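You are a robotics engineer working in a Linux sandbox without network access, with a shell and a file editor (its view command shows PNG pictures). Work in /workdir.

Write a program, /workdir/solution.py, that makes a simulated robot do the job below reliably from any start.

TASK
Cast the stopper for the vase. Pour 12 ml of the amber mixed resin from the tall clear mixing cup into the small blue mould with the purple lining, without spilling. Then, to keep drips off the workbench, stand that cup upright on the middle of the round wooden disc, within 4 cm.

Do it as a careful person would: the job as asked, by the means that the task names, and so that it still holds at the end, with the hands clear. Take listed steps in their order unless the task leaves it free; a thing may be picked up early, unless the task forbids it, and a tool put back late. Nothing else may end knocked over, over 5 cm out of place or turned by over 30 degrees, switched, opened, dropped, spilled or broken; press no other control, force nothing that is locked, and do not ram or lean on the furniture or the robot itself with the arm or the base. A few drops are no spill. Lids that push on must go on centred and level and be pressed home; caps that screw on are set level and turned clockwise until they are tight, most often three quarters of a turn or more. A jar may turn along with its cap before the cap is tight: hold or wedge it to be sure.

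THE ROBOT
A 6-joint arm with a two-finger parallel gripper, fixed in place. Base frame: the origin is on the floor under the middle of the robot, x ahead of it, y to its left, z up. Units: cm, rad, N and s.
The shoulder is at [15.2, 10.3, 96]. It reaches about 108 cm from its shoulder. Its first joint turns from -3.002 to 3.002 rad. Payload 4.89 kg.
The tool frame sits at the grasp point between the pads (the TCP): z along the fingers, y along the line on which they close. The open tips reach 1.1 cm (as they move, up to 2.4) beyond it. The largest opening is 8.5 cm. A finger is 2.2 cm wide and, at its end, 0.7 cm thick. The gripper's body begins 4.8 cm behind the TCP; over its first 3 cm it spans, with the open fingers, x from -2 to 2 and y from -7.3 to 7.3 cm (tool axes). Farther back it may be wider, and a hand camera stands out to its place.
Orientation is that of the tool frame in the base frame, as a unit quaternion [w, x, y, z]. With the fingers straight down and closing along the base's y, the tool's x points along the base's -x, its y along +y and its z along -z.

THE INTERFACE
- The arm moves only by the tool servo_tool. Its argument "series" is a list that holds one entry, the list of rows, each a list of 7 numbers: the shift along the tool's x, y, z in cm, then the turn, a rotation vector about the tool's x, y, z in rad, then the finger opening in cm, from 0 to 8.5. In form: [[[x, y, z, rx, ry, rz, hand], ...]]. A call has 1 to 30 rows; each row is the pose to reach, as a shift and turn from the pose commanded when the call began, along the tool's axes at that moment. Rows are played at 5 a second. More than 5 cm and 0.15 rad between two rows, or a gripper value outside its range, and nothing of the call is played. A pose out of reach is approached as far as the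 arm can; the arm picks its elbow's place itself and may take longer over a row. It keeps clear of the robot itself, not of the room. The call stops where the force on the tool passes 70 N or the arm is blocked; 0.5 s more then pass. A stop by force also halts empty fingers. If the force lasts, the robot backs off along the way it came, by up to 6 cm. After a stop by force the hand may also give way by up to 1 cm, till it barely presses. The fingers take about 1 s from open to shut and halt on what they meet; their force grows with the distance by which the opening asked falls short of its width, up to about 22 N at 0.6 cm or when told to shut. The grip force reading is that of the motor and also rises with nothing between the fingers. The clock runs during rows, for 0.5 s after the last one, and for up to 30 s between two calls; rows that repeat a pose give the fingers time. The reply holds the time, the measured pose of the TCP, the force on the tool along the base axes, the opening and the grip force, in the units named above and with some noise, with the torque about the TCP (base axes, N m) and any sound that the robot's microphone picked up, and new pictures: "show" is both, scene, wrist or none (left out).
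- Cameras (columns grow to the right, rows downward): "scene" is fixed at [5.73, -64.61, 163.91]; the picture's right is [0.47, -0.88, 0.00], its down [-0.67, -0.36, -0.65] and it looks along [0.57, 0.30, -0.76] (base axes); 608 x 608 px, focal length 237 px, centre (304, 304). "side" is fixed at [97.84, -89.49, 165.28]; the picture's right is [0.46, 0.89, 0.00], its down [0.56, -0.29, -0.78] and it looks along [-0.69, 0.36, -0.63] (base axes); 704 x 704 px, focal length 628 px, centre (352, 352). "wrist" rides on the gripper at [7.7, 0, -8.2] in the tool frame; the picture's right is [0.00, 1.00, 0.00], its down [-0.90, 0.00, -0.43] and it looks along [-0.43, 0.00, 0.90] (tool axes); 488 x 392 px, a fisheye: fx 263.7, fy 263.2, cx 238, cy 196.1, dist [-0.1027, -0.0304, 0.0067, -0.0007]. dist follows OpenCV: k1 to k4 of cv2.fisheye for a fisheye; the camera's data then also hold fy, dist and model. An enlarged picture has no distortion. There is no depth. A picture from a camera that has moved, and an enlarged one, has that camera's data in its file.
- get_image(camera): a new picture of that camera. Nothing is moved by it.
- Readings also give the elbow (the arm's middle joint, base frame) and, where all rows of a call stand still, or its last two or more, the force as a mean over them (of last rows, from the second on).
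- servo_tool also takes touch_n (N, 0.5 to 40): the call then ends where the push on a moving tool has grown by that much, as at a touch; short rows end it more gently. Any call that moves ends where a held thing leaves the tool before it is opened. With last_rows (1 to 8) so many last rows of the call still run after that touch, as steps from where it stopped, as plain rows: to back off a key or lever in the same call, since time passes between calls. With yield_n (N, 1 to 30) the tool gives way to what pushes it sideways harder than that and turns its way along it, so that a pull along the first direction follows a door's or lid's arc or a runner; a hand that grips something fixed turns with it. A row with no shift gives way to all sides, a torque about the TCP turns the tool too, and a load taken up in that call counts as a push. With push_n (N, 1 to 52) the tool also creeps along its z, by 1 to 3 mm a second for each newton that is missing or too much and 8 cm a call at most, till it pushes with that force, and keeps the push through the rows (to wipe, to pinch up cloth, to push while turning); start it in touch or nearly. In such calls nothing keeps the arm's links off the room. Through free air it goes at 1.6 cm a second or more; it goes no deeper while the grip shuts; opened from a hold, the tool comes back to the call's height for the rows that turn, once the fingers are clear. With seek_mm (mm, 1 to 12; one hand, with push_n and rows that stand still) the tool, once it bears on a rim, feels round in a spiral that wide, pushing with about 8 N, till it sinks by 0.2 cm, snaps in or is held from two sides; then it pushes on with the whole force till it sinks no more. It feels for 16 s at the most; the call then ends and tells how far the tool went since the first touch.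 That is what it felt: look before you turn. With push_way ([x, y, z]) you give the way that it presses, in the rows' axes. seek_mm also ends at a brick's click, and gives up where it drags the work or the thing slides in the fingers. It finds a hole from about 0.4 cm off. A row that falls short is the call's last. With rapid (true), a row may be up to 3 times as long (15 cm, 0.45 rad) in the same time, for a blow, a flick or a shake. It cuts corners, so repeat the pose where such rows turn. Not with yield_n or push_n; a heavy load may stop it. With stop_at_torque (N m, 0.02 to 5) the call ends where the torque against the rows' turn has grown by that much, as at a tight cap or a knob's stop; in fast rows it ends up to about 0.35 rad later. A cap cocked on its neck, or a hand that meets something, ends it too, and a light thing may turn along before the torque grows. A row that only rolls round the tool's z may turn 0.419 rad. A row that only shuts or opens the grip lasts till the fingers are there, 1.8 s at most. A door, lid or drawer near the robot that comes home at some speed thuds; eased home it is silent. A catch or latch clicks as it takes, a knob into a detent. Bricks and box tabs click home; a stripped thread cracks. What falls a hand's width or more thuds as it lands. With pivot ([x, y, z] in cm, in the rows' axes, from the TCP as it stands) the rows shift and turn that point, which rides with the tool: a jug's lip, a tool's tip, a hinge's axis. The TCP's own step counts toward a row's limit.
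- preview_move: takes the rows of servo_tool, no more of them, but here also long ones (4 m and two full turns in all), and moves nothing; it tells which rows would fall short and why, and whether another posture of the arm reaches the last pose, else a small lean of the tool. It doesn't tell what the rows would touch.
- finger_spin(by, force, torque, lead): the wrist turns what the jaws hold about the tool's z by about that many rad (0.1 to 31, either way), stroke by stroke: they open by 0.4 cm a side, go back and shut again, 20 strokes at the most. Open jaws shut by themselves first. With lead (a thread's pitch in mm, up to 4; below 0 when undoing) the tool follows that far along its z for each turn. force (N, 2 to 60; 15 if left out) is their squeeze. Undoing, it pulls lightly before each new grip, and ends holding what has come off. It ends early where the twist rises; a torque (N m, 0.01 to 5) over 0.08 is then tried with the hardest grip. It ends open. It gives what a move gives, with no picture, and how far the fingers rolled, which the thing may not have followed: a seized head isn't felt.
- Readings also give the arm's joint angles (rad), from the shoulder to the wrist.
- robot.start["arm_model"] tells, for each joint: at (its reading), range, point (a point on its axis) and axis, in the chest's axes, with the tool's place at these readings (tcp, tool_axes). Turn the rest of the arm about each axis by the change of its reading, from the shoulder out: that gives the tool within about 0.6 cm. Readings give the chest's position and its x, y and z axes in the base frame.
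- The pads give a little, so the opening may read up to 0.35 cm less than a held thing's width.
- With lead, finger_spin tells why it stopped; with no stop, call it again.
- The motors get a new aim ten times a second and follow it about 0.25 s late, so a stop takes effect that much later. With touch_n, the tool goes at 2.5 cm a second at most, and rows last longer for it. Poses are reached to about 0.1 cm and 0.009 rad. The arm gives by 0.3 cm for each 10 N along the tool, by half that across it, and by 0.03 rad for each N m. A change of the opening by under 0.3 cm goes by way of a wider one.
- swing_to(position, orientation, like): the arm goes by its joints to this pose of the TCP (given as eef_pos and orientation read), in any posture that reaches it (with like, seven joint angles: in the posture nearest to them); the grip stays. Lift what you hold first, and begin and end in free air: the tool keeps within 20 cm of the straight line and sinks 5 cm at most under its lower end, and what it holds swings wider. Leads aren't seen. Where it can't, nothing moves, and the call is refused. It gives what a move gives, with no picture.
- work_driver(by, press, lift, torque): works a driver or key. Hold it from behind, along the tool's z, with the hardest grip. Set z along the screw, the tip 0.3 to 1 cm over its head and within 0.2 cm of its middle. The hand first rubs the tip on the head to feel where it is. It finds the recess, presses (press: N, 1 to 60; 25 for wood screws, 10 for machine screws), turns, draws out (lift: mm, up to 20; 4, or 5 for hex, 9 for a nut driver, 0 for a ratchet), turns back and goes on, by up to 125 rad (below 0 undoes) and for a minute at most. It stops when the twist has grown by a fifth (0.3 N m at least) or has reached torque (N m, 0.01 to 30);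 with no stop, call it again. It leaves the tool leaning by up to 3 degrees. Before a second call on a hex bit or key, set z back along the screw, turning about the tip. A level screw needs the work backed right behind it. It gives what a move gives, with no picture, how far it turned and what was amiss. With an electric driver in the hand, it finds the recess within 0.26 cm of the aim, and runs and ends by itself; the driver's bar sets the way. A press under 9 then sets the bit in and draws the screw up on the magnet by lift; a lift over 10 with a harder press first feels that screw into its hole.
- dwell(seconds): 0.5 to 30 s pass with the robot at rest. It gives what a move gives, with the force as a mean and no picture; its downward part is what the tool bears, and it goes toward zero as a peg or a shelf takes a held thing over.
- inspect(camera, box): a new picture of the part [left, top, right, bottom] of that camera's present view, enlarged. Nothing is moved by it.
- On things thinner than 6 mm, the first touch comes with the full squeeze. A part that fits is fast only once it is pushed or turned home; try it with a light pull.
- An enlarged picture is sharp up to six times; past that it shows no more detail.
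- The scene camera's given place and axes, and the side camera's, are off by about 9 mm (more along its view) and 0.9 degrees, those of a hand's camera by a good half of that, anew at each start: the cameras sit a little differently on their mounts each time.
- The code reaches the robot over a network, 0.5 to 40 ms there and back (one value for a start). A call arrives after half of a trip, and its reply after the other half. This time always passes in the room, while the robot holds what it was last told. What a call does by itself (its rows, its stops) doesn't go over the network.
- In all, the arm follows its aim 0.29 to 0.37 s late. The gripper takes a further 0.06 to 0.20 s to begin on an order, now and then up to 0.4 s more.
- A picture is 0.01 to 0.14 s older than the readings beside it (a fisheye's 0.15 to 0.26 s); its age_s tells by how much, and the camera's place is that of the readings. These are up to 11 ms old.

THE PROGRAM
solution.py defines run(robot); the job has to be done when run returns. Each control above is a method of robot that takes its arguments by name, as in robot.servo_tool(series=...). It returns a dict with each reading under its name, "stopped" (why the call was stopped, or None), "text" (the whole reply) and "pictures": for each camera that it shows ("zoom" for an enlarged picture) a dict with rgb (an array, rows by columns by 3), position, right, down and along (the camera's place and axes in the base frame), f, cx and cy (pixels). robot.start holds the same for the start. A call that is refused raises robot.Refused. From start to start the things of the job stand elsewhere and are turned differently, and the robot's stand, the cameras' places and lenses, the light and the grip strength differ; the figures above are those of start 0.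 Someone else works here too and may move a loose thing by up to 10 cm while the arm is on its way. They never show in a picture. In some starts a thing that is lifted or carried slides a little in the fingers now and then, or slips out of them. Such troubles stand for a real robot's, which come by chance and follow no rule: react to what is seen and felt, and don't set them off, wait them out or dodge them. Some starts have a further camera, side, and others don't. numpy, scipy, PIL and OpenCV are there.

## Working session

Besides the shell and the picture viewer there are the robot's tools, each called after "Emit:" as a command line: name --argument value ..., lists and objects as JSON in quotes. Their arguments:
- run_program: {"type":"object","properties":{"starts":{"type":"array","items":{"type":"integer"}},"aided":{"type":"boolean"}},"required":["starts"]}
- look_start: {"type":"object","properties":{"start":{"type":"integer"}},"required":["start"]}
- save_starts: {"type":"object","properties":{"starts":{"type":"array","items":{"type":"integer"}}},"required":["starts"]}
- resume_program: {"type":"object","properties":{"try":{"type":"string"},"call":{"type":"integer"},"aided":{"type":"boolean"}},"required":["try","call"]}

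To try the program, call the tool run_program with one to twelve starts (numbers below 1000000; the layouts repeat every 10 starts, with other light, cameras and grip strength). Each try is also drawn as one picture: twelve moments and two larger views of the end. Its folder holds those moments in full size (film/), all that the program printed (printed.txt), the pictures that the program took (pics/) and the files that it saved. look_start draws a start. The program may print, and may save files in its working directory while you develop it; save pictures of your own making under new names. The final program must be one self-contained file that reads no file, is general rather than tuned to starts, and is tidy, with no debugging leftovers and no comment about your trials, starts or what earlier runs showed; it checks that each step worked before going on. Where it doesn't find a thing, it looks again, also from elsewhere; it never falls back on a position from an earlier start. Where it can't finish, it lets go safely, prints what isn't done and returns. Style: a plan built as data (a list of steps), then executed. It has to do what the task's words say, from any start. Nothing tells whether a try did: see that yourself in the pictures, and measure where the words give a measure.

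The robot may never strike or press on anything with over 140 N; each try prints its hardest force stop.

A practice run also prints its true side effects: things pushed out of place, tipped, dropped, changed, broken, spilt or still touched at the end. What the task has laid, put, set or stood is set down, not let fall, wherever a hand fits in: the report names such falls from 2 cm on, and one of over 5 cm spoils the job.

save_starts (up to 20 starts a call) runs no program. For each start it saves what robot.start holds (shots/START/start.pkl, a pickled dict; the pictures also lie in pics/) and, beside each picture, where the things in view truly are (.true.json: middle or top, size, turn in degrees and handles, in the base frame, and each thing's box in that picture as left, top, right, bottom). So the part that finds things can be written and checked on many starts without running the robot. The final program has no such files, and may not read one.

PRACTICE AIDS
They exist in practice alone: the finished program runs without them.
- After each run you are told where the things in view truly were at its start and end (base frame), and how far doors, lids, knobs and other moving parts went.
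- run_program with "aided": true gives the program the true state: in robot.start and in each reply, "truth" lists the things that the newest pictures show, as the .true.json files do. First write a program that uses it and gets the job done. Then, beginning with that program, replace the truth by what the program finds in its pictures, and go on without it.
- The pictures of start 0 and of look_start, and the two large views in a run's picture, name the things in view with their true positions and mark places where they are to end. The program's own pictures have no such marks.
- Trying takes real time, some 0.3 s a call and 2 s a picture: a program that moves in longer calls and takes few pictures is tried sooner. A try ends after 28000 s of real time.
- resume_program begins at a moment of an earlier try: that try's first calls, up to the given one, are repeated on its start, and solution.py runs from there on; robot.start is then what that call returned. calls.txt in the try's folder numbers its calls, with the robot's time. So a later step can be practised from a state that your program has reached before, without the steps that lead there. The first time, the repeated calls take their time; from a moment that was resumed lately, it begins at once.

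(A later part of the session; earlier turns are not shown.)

```bash
cd /workdir && cat dev/p5_job.py
```

```text
# ---------------------------------------------------------------- the job

def lip_height(tilt):
    """How high over the mould the lip of a cup at this tilt keeps the cup's wall and foot clear."""
    return np.interp(tilt / DEGREE, [0, 35, 50, 60, 65], [19.5, 10, 7, 4, 1.9])


def trend(readings, ahead):
    """The value that the last few readings point to, so many readings ahead."""
    last = readings[-4:]
    return np.polyval(np.polyfit(np.arange(len(last)), last, 1), len(last) - 1 + ahead)


class Job:
    """What is known of the things, and the steps that work on them."""

    def __init__(self, robot):
        self.robot, self.arm = robot, Arm(robot)
        self.eye = (robot.start["pictures"]["wrist"]["position"] - self.arm.place) @ self.arm.axes
        self.mount, self.bench, self.trued = np.zeros(6), BENCH_HEIGHT, False
        self.pictures, self.amber_spots, self.mould_sights = [], [], []
        self.mould = None       # the middle of its top
        self.disc = None        # the middle of its top
        self.cup = None         # as it was last seen
        self.held = None        # the cup in the tool's frame, while it is gripped
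        self.home = None        # where it was picked up
        self.full = None        # its ml before any had run out
        self.poured = 0.0

    # ------------------------------------------------------------ choosing headings

    def pick_heading(self, place, poses_at, swing=0.0, crowding=lambda heading: 0.0):
        """The heading for work at a place that is easiest and least crowded, of those whose poses are in reach."""
        far = np.clip((apart(place, self.arm.hub) - 70) / 20, 0, 1)
        bearing = self.arm.bearing(place)
        easy = bearing + (50 * DEGREE + swing) * (1 - far) + 25 * DEGREE * far
        for heading in sorted(bearing + np.arange(10, 131, 10) * DEGREE, key=lambda h: abs(h - easy) + crowding(h)):
            if self.arm.can_follow(poses_at(heading)):
                return heading
        raise Trouble("a place is out of the arm's reach")

    def crowding(self, place):
        """A measure, by heading, of how much of the room that the hand needs round a cup no picture shows empty."""
        x, y, z = np.meshgrid(np.arange(-12, 2.1, 0.7), np.arange(-8.4, 8.5, 0.7), [7.0, 9.0, 11.3])
        needed = (np.hypot(x, y) > 4.2) & (z > 1 - x) & (np.abs(y) < 6.5 + 0.4 * np.abs(x))
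        hand = np.stack([x, y, z], -1)[needed][None]
        views = [View(picture, self.mount) for picture in self.pictures[-5:]]
        bare = [wooden(view.rgb).astype(np.float32) for view in views]

        def crowding(heading):
            points = at_height(place, self.bench) + hand @ cup_axes(heading).T
            sights = [view.from_above(points, wood) for view, wood in zip(views, bare)]
            empty = np.any([(wood > 0.5) & seen for wood, seen in sights], axis=0)
            return np.sqrt((~empty & (sum(seen for _, seen in sights) > 1)).sum()) / 2

        return crowding

    # ------------------------------------------------------------ looking

    def view(self):
        """What the hand's camera shows from where the arm stands."""
        return View(self.arm.picture or self.robot.get_image(camera="wrist")["pictures"]["wrist"], self.mount)

    def close_up(self):
        """An enlarged view of the cup."""
        box = self.view().box_around(self.cup.rim_points(around(24), wider=0.5))
        return View(self.robot.inspect(camera="wrist", box=box)["pictures"]["zoom"], self.mount)

    def look_from(self, place, height, pitch, **preferences):
        """Takes the empty hand's camera to this height over the bench at a place, and looks."""
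        def way(heading):
            spot = at_height(place, self.bench + height) - tool_axes(heading, pitch) @ self.eye
            return self.arm.way_round(spot, heading, pitch)

        self.arm.rise_to(self.bench + CLEAR_HEIGHT)
        heading = self.pick_heading(place, lambda h: list(map(way(h), np.linspace(0.1, 1, 10))), **preferences)
        self.arm.glide(way(heading), 4.0, 0.13)
        self.pictures.append(self.arm.picture)
        return self.view()

    def spots_in(self, view):
        """The places at which a view shows the mould, the disc and anything amber, as three lists."""
        def grid(height):
            return level_grid(self.arm.hub, REACH, 0.35, self.bench + height)

        disc = fit_disc(view, at_height(self.arm.hub, self.bench + DISC_HEIGHT), REACH)
        return (mould_spots(view, grid(MOULD_HEIGHT))[:1], [] if disc is None else [disc],
                resin_spots(view, grid(RESIN_HEIGHT))[:3])

    def surveys(self):
        """What the hand's camera shows from one place over the bench after another, the likeliest first."""
        views = [View(picture) for picture in self.robot.start["pictures"].values()]
        grid = level_grid(self.arm.hub, REACH, 1.0, self.bench)
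        bench = np.any([wooden(top) & seen for top, seen in (view.from_above(grid) for view in views)], axis=0)
        radius = np.linalg.norm((grid - self.arm.hub)[..., :2], axis=2)
        places = grid[(share(bench, 10) > 0.5) & (radius > 42) & (radius < 64)]
        moulds, discs, _ = (sum(kind, []) for kind in zip(*map(self.spots_in, views)))
        middle = np.mean((moulds[:1] or [self.arm.place]) * 2 + discs[:1], axis=0)
        while len(places):
            place = places[np.linalg.norm((places - middle)[:, :2], axis=1).argmin()]
            places = places[np.linalg.norm(places - place, axis=1) > 22]
            with suppress(Trouble):
                yield self.spots_in(self.look_from(place, 45, 65 * DEGREE, swing=-12 * DEGREE))

    def sight_mould(self, reach):
        """Adds what is in view to the estimate of the mould's top. Tells whether the mould is in view."""
        view = self.view()
        found = fit_mould(view, self.mould, reach)
        if found is None:
            return False
        if apart(found[0], self.mould) > 1.0:
            self.mould_sights = []
        self.mould_sights.append((view.eye, *found))

        def misses(top):
            off = [(top[2] - self.bench - MOULD_HEIGHT) / 0.4]
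            for eye, middle, radius in self.mould_sights:
                scale, blur = (top[2] - eye[2]) / (middle[2] - eye[2]), 0.007 * np.linalg.norm(middle - eye)
                off += [*(eye + (middle - eye) * scale - top)[:2] / blur, (radius * scale - MOULD_RADIUS) / blur]
            return off

        self.mould = least_squares(misses, found[0]).x
        return True

    def sight_disc(self, reach):
        """Takes the disc's place from what is in view. Tells whether the disc is in view."""
        found = fit_disc(self.view(), at_height(self.disc, self.bench + DISC_HEIGHT), reach)
        self.disc = self.disc if found is None else found
        return found is not None

    def sight_cup(self, near, reach):
        """Looks down on an upright cup with resin in it near a place. Tells whether one is in view."""
        view = self.view()
        for spot in resin_spots(view, level_grid(near, reach + 4, 0.25, self.support(near) + RESIN_HEIGHT))[:2]:
            guess = Cup(at_height(spot, self.support(spot) + RIM_HEIGHT), cup_axes(self.arm.heading), spot[2])
            cup = fit_cup(view, guess, 1.5, standing_on=self.support(spot))
            if cup:
                self.cup = cup
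                return True
        return False

    def support(self, place):
        """The height of what bears a cup that stands here."""
        return self.bench + DISC_HEIGHT * (apart(place, self.disc) < DISC_RADIUS)

    # ------------------------------------------------------------ the cup in the hand

    def note_seat(self):
        arm = self.arm
        self.held = replace(self.cup, rim=(self.cup.rim - arm.place) @ arm.axes, axes=arm.axes.T @ self.cup.axes)

    def watch_cup(self):
        """Takes up any slack in the grip, and sees how the cup sits in the fingers now and what it holds."""
        arm = self.arm
        while arm.squeeze < LEAST_SQUEEZE and arm.opening > GRIP_OPENING - 1:
            arm.set_fingers(arm.opening - 0.31)
        guess = replace(self.held, rim=arm.place + arm.axes @ self.held.rim, axes=arm.axes @ self.held.axes)
        guess, view = guess.holding(self.cup.volume()), self.view()
        cup = fit_cup(view, guess, 1.8) or fit_cup(view, guess) or fit_cup(view, guess, 3.5)
        if cup is None or arm.squeeze < LEAST_SQUEEZE:
            raise Trouble("the cup is not seen and felt in the fingers")
        self.cup = cup
        self.note_seat()

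    def seated_well(self):
        """Whether the fingers still hold the cup across its middle, far enough under its rim to pour."""
        ahead, _, height = -self.held.rim @ self.held.axes
        lean = np.arccos(min(self.held.axes[:, 2] @ tool_axes(0, GRIP_PITCH)[2], 1))
        return abs(ahead) < 1.5 and 1.3 < -height < 4.8 and lean < 16 * DEGREE

    def upright(self, foot, heading):
        """The tool's pose that has the cup upright with its foot at a place."""
        axes = cup_axes(heading) @ self.held.axes.T
        return foot - axes @ self.held.foot, axes

    def tipped(self, heading, tilt):
        """The tool's pose that has the cup at a tilt with its lip over the mould."""
        axes = cup_axes(heading, tilt) @ self.held.axes.T
        return self.mould + lip_height(tilt) * UP - LIP_SHORT * level(heading) - axes @ self.held.lip, axes

    def carry(self, pose, **options):
        self.arm.move(*pose, pivot=self.held.lip, **options)
        self.watch_cup()

    def approach(self, place, heading, sight):
        """Carries the cup to places short of a thing, till `sight` finds that thing beyond the cup."""
        for offset in ([-17, 0, 0], [-24, 0, 8], [-8, 18, 8], [-8, -18, 8]):
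            pose = self.upright(at_height(place, self.bench + CARRY_HEIGHT) + cup_axes(heading) @ offset, heading)
            if self.arm.can_follow([pose]):
                self.carry(pose)
                if sight(16):
                    return
        raise Trouble("the place for the cup is not to be seen")

    def tip(self, heading, tilt, **options):
        """Tips the cup over the mould, and sees that the mould is under its lip and the grip fit for pouring."""
        self.carry(self.tipped(heading, tilt), **options)
        if not self.sight_mould(12) or apart(self.cup.lip, self.mould) > 2.5:
            raise Trouble("the mould is not under the cup's lip")
        if not self.seated_well():
            raise Trouble("the cup has slid too far in the fingers")

    def gauge(self, heading):
        """Measures what has been poured, with the resin at rest and well back from the lip."""
        for _ in range(3):
            self.tip(heading, GAUGE_TILT, rest=5)
            cup = fit_cup(self.close_up(), self.cup)
            if cup and abs(cup.tilt - GAUGE_TILT) < 2.5 * DEGREE and abs(cup.volume() - self.cup.volume()) < 2.5:
                self.cup, self.full = cup, self.full or cup.volume()
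                self.poured = self.full - cup.volume()
                self.note_seat()
                return
        raise Trouble("the resin in the cup cannot be measured")

    def trickle(self, heading, wanted):
        """Tips the cup little by little, till about `wanted` ml have run out or the cup or the mould shifts."""
        arm, lip, seat, readings = self.arm, self.held.lip, self.held, []

        def nudge(degrees, **options):
            axes = turn(level(heading + np.pi / 2) * degrees * DEGREE) @ arm.axes
            spout = self.mould + lip_height(self.cup.tilt + degrees * DEGREE) * UP - LIP_SHORT * level(heading)
            arm.move(spout - axes @ self.held.lip, axes, lip, **options)

        self.carry(self.tipped(heading, self.cup.brimming_tilt() - 2 * DEGREE))
        before, running = self.cup.volume(), False
        for _ in range(70):
            readings.append(self.cup.volume())
            running = running or self.cup.head > RUNNING_HEAD
            before = before if running else np.median(readings[-4:])
            DEBUG.get('note', print)('  run' if running else '  dry', before)
            enough = running and len(readings) > 2 and before - trend(readings, 0.5) > wanted + RUNNING_SAG
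            if enough or slid(seat, self.held) or not lined(self.view(), self.mould):
                break
            nudge(np.interp(self.cup.head, [-0.5, -0.15, 0.24, 0.32, 1.0], [1.5, 0.25, 0.25, 0.0, -4.5]))
            self.watch_cup()
        nudge(-8, rest=5, show="none")

    def set_down(self, place):
        """Lowers the cup till it stands on a place just under it, lets go and lifts the hand off it."""
        arm = self.arm
        for _ in range(3):
            touched = arm.move(*self.upright(place - 1.2 * UP, arm.heading), pace=0.3, touch=2.5, show="none")
            if touched and (arm.place + arm.axes @ self.held.foot)[2] < place[2] + 0.6:
                self.let_go()
                return
            arm.move(*self.upright(place + 1.5 * UP, arm.heading))
            self.watch_cup()
        raise Trouble("the cup did not come to stand")

    def let_go(self):
        arm = self.arm
        arm.set_fingers(OPEN)
        self.amber_spots.insert(0, at_height(arm.place, self.bench + RESIN_HEIGHT))
        self.held = self.cup = None
        if self.sight_cup(arm.place, 3):
            aside = np.clip((self.cup.rim - arm.place) @ arm.axes[:, 1], -0.6, 0.6)
            arm.move(arm.place + aside * arm.axes[:, 1], show="none")
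        arm.move(arm.place + 8 * UP, pace=1.5)

    def recover(self, for_good=False):
        """Rights and lifts a held cup, sets it down if it needs a new grip or the job ends, and clears the hand."""
        arm = self.arm
        if self.held and arm.squeeze < 0.1:
            self.let_go()
        if self.held:
            lip, axes = arm.place + arm.axes @ self.held.lip, cup_axes(arm.heading) @ self.held.axes.T
            arm.move(at_height(lip, self.bench + CARRY_HEIGHT + RIM_HEIGHT) - axes @ self.held.lip, axes, self.held.lip)
            if for_good or not self.seated_well():
                place = self.disc if self.poured > 0.5 else self.home
                self.lower_over(place, self.heading_to_stand(place))
                self.set_down(place)
        arm.rise_to(self.bench + CLEAR_HEIGHT)

    def heading_to_stand(self, place):
        above = at_height(place, self.bench + CARRY_HEIGHT)
        return self.pick_heading(place, lambda h: [self.upright(above, h), self.upright(place - 1.2 * UP, h)],
                                 crowding=self.crowding(place))

    def lower_over(self, place, heading):
        self.carry(self.upright(at_height(place, self.bench + CARRY_HEIGHT), heading))
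        self.carry(self.upright(place + 1.5 * UP, heading), pace=2.0)

    # ------------------------------------------------------------ the steps

    def find_mould_and_disc(self):
        for moulds, discs, ambers in self.surveys():
            self.amber_spots += ambers
            self.disc = (discs + [self.disc])[0]
            if moulds and not self.mould_sights:
                self.mould = moulds[0]
                self.look_from(self.mould, 29, 75 * DEGREE, swing=40 * DEGREE)
                self.sight_mould(14)
            if self.mould_sights and self.disc is not None:
                return

    def find_cup(self):
        """Looks straight down on amber spots in turn, till one of them proves to be the cup."""
        tried = []
        for spots in itertools.chain([self.amber_spots[:3]], (ambers for _, _, ambers in self.surveys())):
            while spots := [spot for spot in spots if all(apart(spot, other) > 3 for other in tried)]:
                tried.append(spots[0])
                with suppress(Trouble):
                    view = self.look_from(spots[0], 32, 80 * DEGREE, swing=62 * DEGREE)
                    if self.sight_cup(spots[0], 12):
                        return
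                    spots = resin_spots(view, level_grid(spots[0], 18, 0.3, self.bench + RESIN_HEIGHT))[:1] + spots

    def true_camera(self):
        self.look_from(self.cup.rim, HOVER_HEIGHT, GRIP_PITCH, crowding=self.crowding(self.cup.rim))
        mount, bench, agreeing = calibrate(self.pictures[-4:])
        if agreeing < 30:
            self.cup = None
            raise Trouble("the pictures of the bench do not agree")
        self.mount, self.bench, self.trued = mount, bench, True

    def pick_up(self):
        """Comes down round the cup in stages, with a look at each, grips it lightly and lifts it."""
        arm, self.amber_spots = self.arm, [self.cup.foot] + self.amber_spots
        if apart(self.cup.rim, arm.place) > 1.5 or angle_between(arm.axes, tool_axes(arm.heading, GRIP_PITCH)) > 0.05:
            self.look_from(self.cup.rim, HOVER_HEIGHT, GRIP_PITCH, crowding=self.crowding(self.cup.rim))
        grasp = self.cup.rim - GRIP_DEPTH * UP
        heading = self.pick_heading(grasp, lambda h: [(grasp + z * UP, tool_axes(h, GRIP_PITCH)) for z in (15, 0)],
                                    crowding=self.crowding(grasp))
        axes = tool_axes(heading, GRIP_PITCH)
        if angle_between(arm.axes, axes) > 0.05:
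            arm.move(arm.place, axes)
        for height, leeway, touch in ((5.5, 2.0, None), (0.0, 1.0, 4.0), (0.0, 0.8, None)):
            self.cup = None
            if not self.sight_cup(arm.place, 12) or apart(self.cup.rim, arm.place) > leeway:
                raise Trouble("the cup is not where it was")
            grasp = self.cup.rim - GRIP_DEPTH * UP
            if touch and apart(grasp, arm.place) > 0.2:
                arm.move(at_height(grasp, arm.place[2]), show="none")
            if arm.move(grasp + height * UP, axes, pace=2.0, touch=touch):
                raise Trouble("the fingers met something on their way round the cup")
        self.home = self.cup.foot
        self.note_seat()
        arm.set_fingers(GRIP_OPENING)
        self.watch_cup()
        self.carry((arm.place + 1.2 * UP, axes))
        self.carry((grasp + CARRY_HEIGHT * UP, axes))

    def pour(self):
        def heading_to_pour():
            tilts = np.array([0, 35, 50, 65, 82]) * DEGREE
            return self.pick_heading(self.mould, lambda h: [self.tipped(h, tilt) for tilt in tilts])

        self.approach(self.mould, heading_to_pour(), self.sight_mould)
        self.mould_sights, heading = self.mould_sights[-1:], heading_to_pour()
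        self.carry(self.tipped(heading, 0))
        self.tip(heading, 35 * DEGREE)
        self.gauge(heading)
        for _ in range(6):
            DEBUG.get('note', print)('gauge', self.poured, self.mould)
            if self.dosed():
                break
            self.tip(heading, self.cup.brimming_tilt() - 9 * DEGREE)
            self.trickle(heading, DOSE - self.poured)
            self.gauge(heading)
        self.carry(self.tipped(heading, 0))

    def stand_on_disc(self):
        self.approach(self.disc, self.heading_to_stand(self.disc), self.sight_disc)
        heading = self.heading_to_stand(self.disc)
        self.lower_over(self.disc, heading)
        if not self.sight_disc(12) or apart(self.cup.foot, self.disc) > 1.5:
            raise Trouble("the disc is not under the cup")
        self.set_down(at_height(self.cup.foot, self.disc[2]))
        if self.sight_cup(self.disc, 6):
            self.cup = fit_cup(self.close_up(), self.cup, standing_on=self.disc[2]) or self.cup
        self.arm.move(self.arm.place + 9 * UP - 14 * level(heading))
        self.sight_disc(12)

    def dosed(self):
        return self.poured > DOSE - DOSE_SLACK

    def finished(self):
        return bool(self.dosed() and self.cup and not self.held and apart(self.cup.foot, self.disc) < OFF_MIDDLE)


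# ---------------------------------------------------------------- the plan

@dataclass
class Step:
    words: str
    act: Callable[[Job], None]
    holds: Callable[[Job], bool]


PLAN = [
    Step("find the mould and the disc", Job.find_mould_and_disc, lambda job: job.mould_sights and job.disc is not None),
    Step("find the cup with the resin", Job.find_cup, lambda job: job.cup),
    Step("true up the hand's camera", Job.true_camera, lambda job: job.trued),
    Step("pick up the cup", Job.pick_up, lambda job: job.held or job.finished()),
    Step("pour 12 ml into the mould", Job.pour, Job.dosed),
    Step("stand the cup on the middle of the disc", Job.stand_on_disc, Job.finished),
]


def run(robot):
    """Does the first step of the plan that doesn't hold, till all hold or there has been too much trouble."""
    job, troubles = Job(robot), 0
    while (left := [step for step in PLAN if not step.holds(job)]) and troubles < MOST_TROUBLES:
        try:
            left[0].act(job)
            DEBUG.get('note', print)(left[0].words)
            if not left[0].holds(job):
                raise Trouble("its check failed")
        except (Trouble, robot.Refused) as trouble:
            print(f"Trouble with '{left[0].words}': {trouble}")
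            DEBUG.get('note', print)('TROUBLE', trouble)
            troubles += 1
            with suppress(Trouble, robot.Refused):
                job.recover(for_good=troubles == MOST_TROUBLES)
    if left:
        print("Not done: " + "; ".join(step.words for step in left))
    else:
        print(f"Poured {job.poured:.1f} ml; the cup stands {apart(job.cup.foot, job.disc):.1f} cm from the disc's middle.")
```

```bash
cd /workdir && cat dev/common.py dev/calls.py; cat runs/011_start24/log.txt; cat runs/011_start24/printed.txt; python3 dev/calls.py runs/011_start24 55
```

```text
import pickle,time,sys,glob,json,os
for _f in sorted(glob.glob('/workdir/dev/p[0-9]_*.py')): exec(compile(open(_f).read(),_f,'exec'))
np.set_printoptions(precision=2,suppress=True,linewidth=170)
def loadpic(f):
    p={k:(np.array(v) if isinstance(v,list) else v) for k,v in json.load(open(f[:-4]+'.json')).items()}
    p['rgb']=cv2.imread(f)[...,::-1].copy(); return p
def q2R(q): return Rotation.from_quat(list(q[1:])+list(q[:1])).as_matrix()
def tru(o,n): return next((t for t in o['truth'] if t['name']==n),None)
def draw_cup(v,cup,D,size=380):
    uv=v.project(cup.rim_points(around(200))); lo=uv.min(0)-12; k=size/((uv.max(0)+12-lo).max())
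    im=cv2.warpAffine(v.picture['rgb'],np.array([[k,0,-k*lo[0]],[0,k,-k*lo[1]]]),(size,size),flags=cv2.INTER_CUBIC)
    g=np.stack(np.meshgrid(np.arange(size),np.arange(size)),-1).reshape(-1,2)/k+lo
    m=(cup.off_shore(v,g)<0).reshape(size,size).astype(np.uint8)
    cv2.drawContours(im,cv2.findContours(m,0,1)[0],-1,(0,0,255),1)
    for p in uv: cv2.circle(im,tuple(np.rint((p-lo)*k).astype(int)),0,(255,0,0))
    for p in np.vstack([D['rim'],D['shore']]): cv2.circle(im,tuple(np.rint((p-lo)*k).astype(int)),1,(0,255,0),-1)
    return im
def mosaic(ims,cols,out='/workdir/pics/a.png'):
    ims=list(ims)+[np.zeros_like(ims[0])]*(-len(ims)%cols)
    cv2.imwrite(out,np.vstack([np.hstack(ims[i:i+cols]) for i in range(0,len(ims),cols)])[...,::-1])
import pickle,sys,numpy as np
D=pickle.load(open(sys.argv[1]+'/log.pkl','rb'))
for i,(n,tag,kw,o) in enumerate(D['log']):
    if len(sys.argv)>2 and i<int(sys.argv[2]): continue
    print(i,n[:6],len(kw.get('series',[[]])[0]),o.get('clock'),o.get('eef_pos'),o.get('width'),o.get('finger_force'),np.round(o.get('joint angles',[]),2).tolist(),(o.get('stopped') or '')[:70],o.get('sound',''))
print([v for k,v in o.items() if 'reach' in k])
find the mould and the disc #9 15.6 8.53  arm 29.74 
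find the cup with the resin #11 19.5 8.53 tilt 0.02 V 37.50 head -7.839 arm 35.21 [ 22.01 -59.04  99.36]
true up the hand's camera #13 23.7 8.53 tilt 0.02 V 37.50 head -7.839 arm -0.11 [ 22.01 -59.04  99.36]
pick up the cup #20 41.7 6.79 tilt 0.63 V 40.70 head -7.674 arm 0.30 [ 1.92  0.11 -1.72]
gauge #28 55.1 6.75 tilt 50.65 V 39.93 head -2.256 arm 48.17 [ 2.43  0.17 -1.77] 0.0 [ 45.59 -39.81  94.94]
  dry #30 59.5 6.75 tilt 67.89 V 36.49 head -0.269 arm 70.03 [ 2.45  0.12 -1.84] 36.49
  dry #31 61.0 6.75 tilt 69.66 V 35.33 head -0.108 arm 70.96 [ 2.46  0.11 -1.88] 35.91
  dry #32 62.4 6.75 tilt 69.33 V 35.60 head -0.136 arm 70.85 [ 2.48  0.14 -1.86] 35.6
  dry #33 63.8 6.75 tilt 69.71 V 35.98 head -0.085 arm 70.85 [ 2.47  0.14 -1.82] 35.79
  dry #34 65.2 6.75 tilt 71.14 V 33.35 head -0.002 arm 71.58 [ 2.5   0.13 -1.8 ] 35.46
  dry #35 66.6 6.75 tilt 71.15 V 34.24 head 0.021 arm 71.58 [ 2.52  0.09 -1.83] 34.92
  dry #36 68.0 6.75 tilt 71.29 V 34.84 head 0.051 arm 72.02 [ 2.55  0.14 -1.86] 34.54
  dry #37 69.4 6.75 tilt 70.24 V 36.29 head -0.022 arm 72.02 [ 2.49  0.15 -1.88] 34.54
  dry #38 70.8 6.75 tilt 71.52 V 34.75 head 0.072 arm 72.48 [ 2.49  0.11 -1.86] 34.8
  dry #39 72.2 6.75 tilt 71.35 V 35.26 head 0.066 arm 72.48 [ 2.51  0.14 -1.89] 35.05
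  dry #40 73.6 6.75 tilt 71.90 V 33.96 head 0.090 arm 73.11 [ 2.51  0.1  -1.89] 35.0
  run #41 75.0 6.75 tilt 72.91 V 31.56 head 0.133 arm 73.11 [ 2.52  0.14 -1.88] 35.0
  run #42 76.4 6.75 tilt 72.11 V 33.78 head 0.107 arm 73.57 [ 2.5   0.14 -1.89] 35.0
  run #43 77.8 6.75 tilt 71.97 V 33.05 head 0.075 arm 73.57 [ 2.46  0.15 -1.89] 35.0
  run #44 79.2 6.75 tilt 72.54 V 32.36 head 0.115 arm 74.04 [ 2.45  0.13 -1.87] 35.0
  run #45 80.6 6.75 tilt 73.48 V 29.63 head 0.141 arm 74.04 [ 2.47  0.16 -1.87] 35.0
  run #46 82.1 6.75 tilt 73.30 V 30.20 head 0.138 arm 74.63 [ 2.5   0.16 -1.84] 35.0
  run #47 83.5 6.75 tilt 72.96 V 29.97 head 0.098 arm 74.63 [ 2.49  0.16 -1.86] 35.0
  run #48 84.9 6.75 tilt 74.02 V 27.16 head 0.133 arm 75.10 [ 2.49  0.14 -1.86] 35.0
  run #49 86.3 6.75 tilt 74.49 V 25.69 head 0.141 arm 75.10 [ 2.5   0.14 -1.83] 35.0
  run #50 87.7 6.75 tilt 75.27 V 25.89 head 0.221 arm 75.45 [ 2.53  0.1  -1.84] 35.0
  run #51 89.1 6.75 tilt 74.04 V 25.80 head 0.099 arm 75.56 [ 2.51  0.1  -1.91] 35.0
  run #52 90.5 6.75 tilt 75.46 V 23.01 head 0.165 arm 76.19 [ 2.48  0.13 -1.85] 35.0
  run #53 91.9 6.75 tilt 74.71 V 24.05 head 0.119 arm 76.19 [ 2.49  0.11 -1.85] 35.0
  run #54 93.3 6.75 tilt 74.80 V 23.32 head 0.108 arm 76.65 [ 2.46  0.13 -1.89] 35.0
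  run #55 94.7 6.75 tilt 75.52 V 21.19 head 0.121 arm 76.65 [ 2.5   0.11 -1.84] 35.0
gauge #58 100.3 6.75 tilt 51.33 V 26.37 head -2.638 arm 51.14 [ 2.46  0.17 -1.83] 13.57 [ 45.49 -39.81  95.03]
pour 12 ml into the mould #59 105.3 6.75 tilt 0.66 V 27.67 head -8.182 arm -0.02 [ 2.48  0.12 -1.89]
TROUBLE #66 119.3 6.53 tilt 2.99 V 26.87 head -8.051 arm 1.30 [ 2.8   0.18 -1.62] the disc is not under the cup
TROUBLE #73 132.1 6.41 tilt 3.13 V 27.07 head -8.033 arm -4.33 [ 3.74  0.16 -1.25] the disc is not under the cup
TROUBLE #84 151.6 6.22 tilt 2.92 V 27.07 head -8.048 arm -10.62 [ 4.04  0.2  -1.21] stopped in row 11: the arm was blocked (forearm on something outside); the commanded pose is now the measured one
TROUBLE #94 168.8 6.22 tilt 0.23 V 26.78 head -8.246 arm -11.43 [ 4.11  0.18 -1.2 ] stopped in row 10: the arm was blocked (forearm on something outside); the commanded pose is now the measured one
TROUBLE #104 185.8 6.22 tilt 2.57 V 27.29 head -8.065 arm -13.36 [ 4.44  0.18 -1.19] stopped in row 10: the arm was blocked (forearm on something outside); the commanded pose is now the measured one
TROUBLE #111 197.8 6.14 tilt 0.28 V 27.61 head -8.210 arm -15.39 [ 4.75  0.19 -1.24] stopped in row 9: the arm was blocked (forearm on something outside); the commanded pose is now the measured one
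TROUBLE #118 209.8 6.12 tilt 0.16 V 27.39 head -8.227 arm -15.37 [ 4.76  0.2  -1.2 ] stopped in row 9: the arm was blocked (forearm on something outside); the commanded pose is now the measured one
TROUBLE #125 221.5 6.09 tilt 0.35 V 30.18 head -8.103 arm -21.27 [ 5.72  0.14 -0.99] stopped in row 7: the arm was blocked (forearm on something outside); the commanded pose is now the measured one
Trouble with 'stand the cup on the middle of the disc': the disc is not under the cup
Trouble with 'stand the cup on the middle of the disc': the disc is not under the cup
Trouble with 'stand the cup on the middle of the disc': stopped in row 11: the arm was blocked (forearm on something outside); the commanded pose is now the measured one
Trouble with 'stand the cup on the middle of the disc': stopped in row 10: the arm was blocked (forearm on something outside); the commanded pose is now the measured one
Trouble with 'stand the cup on the middle of the disc': stopped in row 10: the arm was blocked (forearm on something outside); the commanded pose is now the measured one
Trouble with 'stand the cup on the middle of the disc': stopped in row 9: the arm was blocked (forearm on something outside); the commanded pose is now the measured one
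Trouble with 'stand the cup on the middle of the disc': stopped in row 9: the arm was blocked (forearm on something outside); the commanded pose is now the measured one
Trouble with 'stand the cup on the middle of the disc': stopped in row 7: the arm was blocked (forearm on something outside); the commanded pose is now the measured one
Not done: stand the cup on the middle of the disc
55 servo_ 3 94.7 [41.3, -40.19, 100.24] 6.75 6.2 [-0.9, 0.32, 0.0, 1.58, 1.59, 2.04, 2.2]  
56 servo_ 9 97.3 [40.9, -40.2, 99.69] 6.75 6.9 [-0.94, 0.26, 0.0, 1.66, 1.71, 1.94, 2.11]  
57 servo_ 12 100.3 [40.2, -40.17, 103.41] 6.75 7.1 [-1.07, 0.1, 0.0, 1.74, 1.82, 1.68, 1.97]  
58 inspec 0 None None None None []  
59 servo_ 20 105.3 [41.05, -40.03, 111.44] 6.75 6.1 [-1.46, -0.12, 0.0, 1.95, 1.87, 0.78, 1.6]  
60 previe 2 None None None None []  
61 previe 1 None None None None []  
62 servo_ 26 111.3 [15.09, -68.2, 111.26] 6.75 7.1 [-1.86, 0.2, 0.0, 1.72, 2.39, 0.92, 2.22]  
63 previe 2 None None None None []  
64 servo_ 13 114.8 [26.6, -80.15, 111.17] 6.75 6.7 [-1.64, 0.51, 0.0, 1.32, 2.43, 1.03, 2.45]  
65 servo_ 12 117.9 [26.48, -80.05, 99.61] 6.66 5.3 [-1.64, 0.61, 0.0, 1.46, 2.66, 1.04, 2.45]  
66 servo_ 3 119.3 [26.48, -80.05, 99.6] 6.53 13.2 [-1.64, 0.61, 0.0, 1.46, 2.66, 1.04, 2.45]  
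67 servo_ 10 122.2 [26.62, -80.25, 111.1] 6.53 13.5 [-1.64, 0.52, 0.0, 1.34, 2.48, 1.0, 2.47]  
68 previe 2 None None None None []  
69 previe 1 None None None None []  
70 servo_ 13 125.5 [14.43, -67.67, 111.14] 6.48 10.1 [-1.88, 0.19, 0.0, 1.76, 2.41, 0.87, 2.22]  
71 previe 2 None None None None []  
72 servo_ 13 128.9 [26.21, -79.67, 111.02] 6.48 9.9 [-1.66, 0.5, 0.0, 1.4, 2.56, 0.96, 2.48]  
73 servo_ 12 132.1 [26.28, -79.8, 99.29] 6.41 8.6 [-1.66, 0.62, 0.0, 1.52, 2.8, 0.96, 2.49]  
74 servo_ 10 135.0 [26.43, -79.94, 110.7] 6.41 8.3 [-1.66, 0.51, 0.0, 1.42, 2.64, 0.93, 2.51]  
75 previe 2 None None None None []  
76 previe 1 None None None None []  
77 servo_ 14 138.4 [13.99, -67.38, 110.42] 6.41 8.1 [-1.92, 0.2, 0.0, 1.83, 2.54, 0.78, 2.23]  
78 previe 1 None None None None []  
79 previe 1 None None None None []  
80 servo_ 16 142.5 [33.24, -61.36, 118.72] 6.41 8.5 [-1.56, 0.07, 0.0, 1.81, 2.64, 0.99, 2.61]  
81 previe 2 None None None None []  
82 servo_ 16 146.6 [26.05, -79.46, 110.62] 6.39 7.4 [-1.67, 0.5, 0.0, 1.44, 2.64, 0.92, 2.51]  
83 servo_ 3 148.0 [26.06, -79.46, 110.61] 6.27 14.4 [-1.67, 0.5, 0.0, 1.44, 2.64, 0.92, 2.51]  
84 servo_ 12 151.6 [25.36, -79.61, 102.09] 6.22 14.6 [-1.69, 0.61, 0.0, 1.57, 2.93, 0.89, 2.51] stopped in row 11: the arm was blocked (forearm on something outside); 
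85 servo_ 8 153.8 [25.4, -79.49, 110.21] 6.22 14.4 [-1.69, 0.51, 0.0, 1.48, 2.73, 0.88, 2.51]  
86 previe 2 None None None None []  
87 previe 1 None None None None []  
88 servo_ 13 157.1 [14.14, -67.39, 110.49] 6.22 14.5 [-1.93, 0.2, 0.0, 1.86, 2.62, 0.74, 2.25]  
89 previe 1 None None None None []  
90 previe 1 None None None None []  
91 servo_ 16 161.2 [33.22, -61.36, 118.36] 6.22 14.4 [-1.57, 0.08, 0.0, 1.84, 2.73, 0.98, 2.63]  
92 previe 2 None None None None []  
93 servo_ 16 165.3 [25.81, -79.29, 110.26] 6.22 14.6 [-1.68, 0.51, 0.0, 1.48, 2.74, 0.89, 2.52]  
94 servo_ 12 168.8 [25.31, -79.72, 102.22] 6.22 14.2 [-1.69, 0.61, 0.0, 1.56, 2.94, 0.88, 2.51] stopped in row 10: the arm was blocked (forearm on something outside); 
95 servo_ 8 171.0 [25.34, -79.68, 110.2] 6.22 14.2 [-1.69, 0.52, 0.0, 1.47, 2.73, 0.87, 2.51]  
96 previe 2 None None None None []  
97 previe 1 None None None None []  
98 servo_ 13 174.3 [13.95, -67.23, 110.54] 6.22 14.3 [-1.93, 0.2, 0.0, 1.87, 2.62, 0.74, 2.25]  
99 previe 1 None None None None []  
100 previe 1 None None None None []  
101 servo_ 16 178.4 [33.18, -60.98, 118.14] 6.22 14.3 [-1.57, 0.07, 0.0, 1.86, 2.73, 0.97, 2.62]  
102 previe 2 None None None None []  
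103 servo_ 16 182.5 [25.91, -79.53, 110.4] 6.22 12.7 [-1.68, 0.51, 0.0, 1.47, 2.72, 0.89, 2.52]  
104 servo_ 12 185.8 [25.42, -79.86, 103.15] 6.22 13.1 [-1.7, 0.61, 0.0, 1.56, 2.98, 0.86, 2.53] stopped in row 10: the arm was blocked (forearm on something outside); 
105 servo_ 7 187.8 [25.49, -79.72, 109.98] 6.22 13.1 [-1.7, 0.52, 0.0, 1.49, 2.8, 0.86, 2.54]  
106 previe 2 None None None None []  
107 previe 1 None None None None []  
108 servo_ 13 191.1 [14.1, -67.33, 109.99] 6.14 11.6 [-1.94, 0.22, 0.0, 1.89, 2.7, 0.7, 2.27]  
109 previe 2 None None None None []  
110 servo_ 13 194.6 [25.9, -79.49, 109.73] 6.14 12.0 [-1.7, 0.53, 0.0, 1.51, 2.87, 0.84, 2.56]  
111 servo_ 12 197.8 [25.28, -79.81, 103.64] 6.14 12.1 [-1.7, 0.61, 0.0, 1.57, 3.02, 0.83, 2.56] stopped in row 9: the arm was blocked (forearm on something outside);  
112 servo_ 7 199.8 [25.25, -79.68, 109.64] 6.14 12.4 [-1.7, 0.53, 0.0, 1.51, 2.87, 0.84, 2.57]  
113 previe 2 None None None None []  
114 previe 1 None None None None []  
115 servo_ 13 203.1 [13.87, -67.34, 109.6] 6.14 11.5 [-1.95, 0.23, 0.0, 1.91, 2.76, 0.67, 2.28]  
116 previe 2 None None None None []  
117 servo_ 13 206.5 [26.17, -79.52, 109.54] 6.14 11.8 [-1.69, 0.54, 0.0, 1.51, 2.86, 0.84, 2.57]  
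118 servo_ 12 209.8 [24.73, -79.81, 103.18] 6.12 11.0 [-1.71, 0.62, 0.0, 1.58, 3.03, 0.83, 2.55] stopped in row 9: the arm was blocked (forearm on something outside);  
119 servo_ 7 211.8 [24.71, -79.71, 109.63] 6.12 10.8 [-1.71, 0.53, 0.0, 1.52, 2.87, 0.83, 2.56]  
120 previe 2 None None None None []  
121 previe 1 None None None None []  
122 servo_ 13 215.1 [14.01, -67.52, 109.8] 6.09 7.0 [-1.95, 0.23, 0.0, 1.9, 2.74, 0.67, 2.28]  
123 previe 2 None None None None []  
124 servo_ 13 218.6 [25.85, -79.36, 108.64] 6.09 7.0 [-1.71, 0.58, 0.0, 1.56, 3.06, 0.76, 2.64]  
125 servo_ 12 221.5 [25.91, -79.51, 105.75] 6.09 6.7 [-1.71, 0.62, 0.0, 1.58, 3.16, 0.76, 2.65] stopped in row 7: the arm was blocked (forearm on something outside);  
126 servo_ 5 223.1 [25.96, -79.3, 108.7] 6.09 6.8 [-1.71, 0.58, 0.0, 1.56, 3.06, 0.77, 2.64]  
127 previe 2 None None None None []  
128 servo_ 3 224.3 [25.84, -79.39, 108.8] 6.09 6.7 [-1.71, 0.57, 0.0, 1.56, 3.06, 0.78, 2.65]  
129 servo_ 12 227.1 [25.78, -79.63, 105.77] 6.09 6.9 [-1.71, 0.62, 0.0, 1.58, 3.16, 0.78, 2.65] stopped in row 7: the arm was blocked (forearm on something outside);  
[]
```

```bash
cd /workdir && cat runs/011_start22/log.txt; ls runs/011_start24 runs/011_start24/film
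```

```text
find the mould and the disc #4 12.6 8.5  arm 29.87 
find the cup with the resin #6 16.7 8.5 tilt 0.01 V 40.40 head -7.727 arm 34.94 [72.5  29.37 98.87]
true up the hand's camera #8 20.3 8.5 tilt 0.01 V 40.40 head -7.727 arm 0.27 [72.5  29.37 98.87]
pick up the cup #15 38.2 6.78 tilt 0.54 V 43.11 head -7.588 arm 0.00 [ 2.    0.17 -1.68]
gauge #23 52.7 6.71 tilt 49.92 V 40.52 head -2.331 arm 48.90 [ 2.15  0.18 -1.67] 0.0 [44.84 45.55 94.59]
  dry #26 59.1 6.54 tilt 67.62 V 35.87 head -0.315 arm 69.01 [ 2.52  0.18 -1.52] 35.87
gauge #29 64.2 6.54 tilt 50.95 V 40.54 head -2.200 arm 51.39 [ 2.52  0.22 -1.54] -0.02 [44.85 45.45 94.67]
  dry #31 68.5 6.54 tilt 68.93 V 37.20 head -0.138 arm 70.92 [ 2.52  0.18 -1.51] 37.2
  dry #32 69.9 6.54 tilt 69.47 V 36.59 head -0.096 arm 70.92 [ 2.5   0.14 -1.49] 36.89
  dry #33 71.4 6.54 tilt 70.55 V 36.34 head 0.011 arm 71.58 [ 2.54  0.19 -1.49] 36.59
  dry #34 72.8 6.54 tilt 70.14 V 36.16 head -0.035 arm 71.60 [ 2.51  0.13 -1.5 ] 36.47
  dry #35 74.2 6.54 tilt 70.18 V 36.04 head -0.035 arm 71.60 [ 2.53  0.16 -1.51] 36.25
  dry #36 75.7 6.54 tilt 70.00 V 37.89 head -0.008 arm 72.32 [ 2.53  0.16 -1.47] 36.25
  dry #37 77.2 6.54 tilt 70.16 V 37.43 head -0.003 arm 72.32 [ 2.54  0.15 -1.48] 36.8
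  dry #38 78.6 6.54 tilt 70.97 V 37.00 head 0.070 arm 72.68 [ 2.53  0.18 -1.49] 37.22
  run #39 80.1 6.54 tilt 71.29 V 36.99 head 0.102 arm 73.01 [ 2.56  0.15 -1.51] 37.22
  run #40 81.6 6.54 tilt 71.62 V 35.32 head 0.095 arm 73.01 [ 2.57  0.18 -1.46] 37.22
  run #41 83.0 6.54 tilt 72.04 V 35.13 head 0.133 arm 73.28 [ 2.56  0.16 -1.45] 37.22
  run #42 84.5 6.54 tilt 71.27 V 35.21 head 0.057 arm 73.28 [ 2.51  0.16 -1.49] 37.22
  run #43 86.0 6.54 tilt 72.30 V 34.58 head 0.145 arm 74.01 [ 2.49  0.16 -1.52] 37.22
  run #44 87.4 6.54 tilt 72.88 V 33.00 head 0.165 arm 74.01 [ 2.53  0.19 -1.51] 37.22
  run #45 88.9 6.54 tilt 73.35 V 32.09 head 0.189 arm 74.59 [ 2.52  0.17 -1.48] 37.22
  run #46 90.3 6.54 tilt 73.20 V 31.54 head 0.161 arm 74.52 [ 2.54  0.18 -1.5 ] 37.22
  run #47 91.7 6.54 tilt 73.65 V 30.27 head 0.174 arm 74.85 [ 2.53  0.17 -1.48] 37.22
  run #48 93.2 6.54 tilt 74.02 V 28.03 head 0.154 arm 74.85 [ 2.54  0.18 -1.48] 37.22
  run #49 94.6 6.54 tilt 74.35 V 27.83 head 0.181 arm 75.31 [ 2.56  0.15 -1.49] 37.22
  run #50 96.1 6.54 tilt 74.57 V 26.89 head 0.179 arm 75.61 [ 2.56  0.14 -1.43] 37.22
  run #51 97.5 6.54 tilt 75.16 V 24.50 head 0.175 arm 75.88 [ 2.54  0.19 -1.46] 37.22
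gauge #54 103.2 6.54 tilt 49.96 V 29.75 head -2.688 arm 50.52 [ 2.52  0.23 -1.55] 10.77 [44.86 45.42 94.66]
  dry #56 107.6 6.54 tilt 70.39 V 26.67 head -0.263 arm 72.91 [ 2.49  0.13 -1.49] 26.67
  dry #57 109.1 6.54 tilt 71.65 V 26.07 head -0.143 arm 73.42 [ 2.5   0.15 -1.47] 26.37
  dry #58 110.5 6.54 tilt 71.90 V 25.05 head -0.145 arm 73.42 [ 2.52  0.15 -1.49] 26.07
  dry #59 112.0 6.54 tilt 72.21 V 26.47 head -0.072 arm 74.09 [ 2.5   0.17 -1.5 ] 26.27
  dry #60 113.4 6.54 tilt 72.87 V 24.37 head -0.061 arm 73.98 [ 2.54  0.19 -1.52] 25.56
  dry #61 114.9 6.54 tilt 72.71 V 24.93 head -0.062 arm 73.98 [ 2.54  0.19 -1.53] 24.99
  dry #62 116.3 6.54 tilt 73.21 V 24.82 head -0.013 arm 74.36 [ 2.55  0.2  -1.55] 24.88
  dry #63 117.8 6.54 tilt 73.51 V 25.15 head 0.028 arm 74.75 [ 2.55  0.21 -1.53] 24.88
  run #64 119.2 6.54 tilt 74.49 V 24.17 head 0.101 arm 75.08 [ 2.54  0.17 -1.49] 24.88
  run #65 120.7 6.54 tilt 74.39 V 23.52 head 0.072 arm 75.08 [ 2.56  0.14 -1.48] 24.88
  run #66 122.1 6.54 tilt 73.95 V 25.65 head 0.086 arm 75.85 [ 2.51  0.17 -1.47] 24.88
  run #67 123.6 6.54 tilt 75.19 V 23.59 head 0.154 arm 75.85 [ 2.53  0.15 -1.4 ] 24.88
  run #68 125.0 6.54 tilt 74.57 V 25.05 head 0.132 arm 75.85 [ 2.53  0.18 -1.44] 24.88
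  run #69 126.4 6.54 tilt 75.21 V 23.91 head 0.165 arm 76.54 [ 2.56  0.18 -1.51] 24.88
  run #70 127.9 6.54 tilt 75.41 V 23.56 head 0.175 arm 76.54 [ 2.57  0.15 -1.51] 24.88
  run #71 129.3 6.54 tilt 75.91 V 22.21 head 0.187 arm 76.89 [ 2.56  0.19 -1.46] 24.88
gauge #74 135.0 6.54 tilt 50.20 V 27.02 head -2.759 arm 50.81 [ 2.5   0.21 -1.55] 13.5 [44.86 45.4  94.61]
pour 12 ml into the mould #75 139.8 6.54 tilt 0.23 V 29.20 head -8.150 arm 0.45 [ 2.55  0.19 -1.51]
TROUBLE #82 155.7 6.54 tilt 0.17 V 27.53 head -8.220 arm 0.93 [ 2.54  0.12 -1.5 ] the disc is not under the cup
TROUBLE #89 168.7 6.54 tilt 0.24 V 28.09 head -8.193 arm 0.85 [ 2.56  0.17 -1.42] the disc is not under the cup
TROUBLE #96 181.5 6.54 tilt 0.34 V 27.77 head -8.199 arm 0.69 [ 2.56  0.15 -1.5 ] the disc is not under the cup
TROUBLE #103 194.3 6.54 tilt 0.29 V 27.92 head -8.196 arm 0.56 [ 2.6   0.14 -1.48] the disc is not under the cup
TROUBLE #110 207.4 6.54 tilt 0.18 V 27.62 head -8.216 arm 0.57 [ 2.56  0.13 -1.48] the disc is not under the cup
TROUBLE #117 220.3 6.54 tilt 0.06 V 27.82 head -8.216 arm 0.53 [ 2.57  0.15 -1.47] the disc is not under the cup
TROUBLE #124 233.1 6.47 tilt 0.07 V 28.64 head -8.182 arm -1.88 [ 3.03  0.19 -1.31] the disc is not under the cup
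TROUBLE #131 246.1 6.4 tilt 0.23 V 28.43 head -8.180 arm -6.16 [ 3.63  0.19 -1.13] the disc is not under the cup
runs/011_start24:
calls.txt
film
film.png
log.pkl
log.txt
pics
printed.txt
solution.py

runs/011_start24/film:
00_0s.png
01_19s.png
02_34s.png
03_55s.png
04_72s.png
05_84s.png
06_100s.png
07_118s.png
08_142s.png
09_171s.png
10_195s.png
11_227s.png
```

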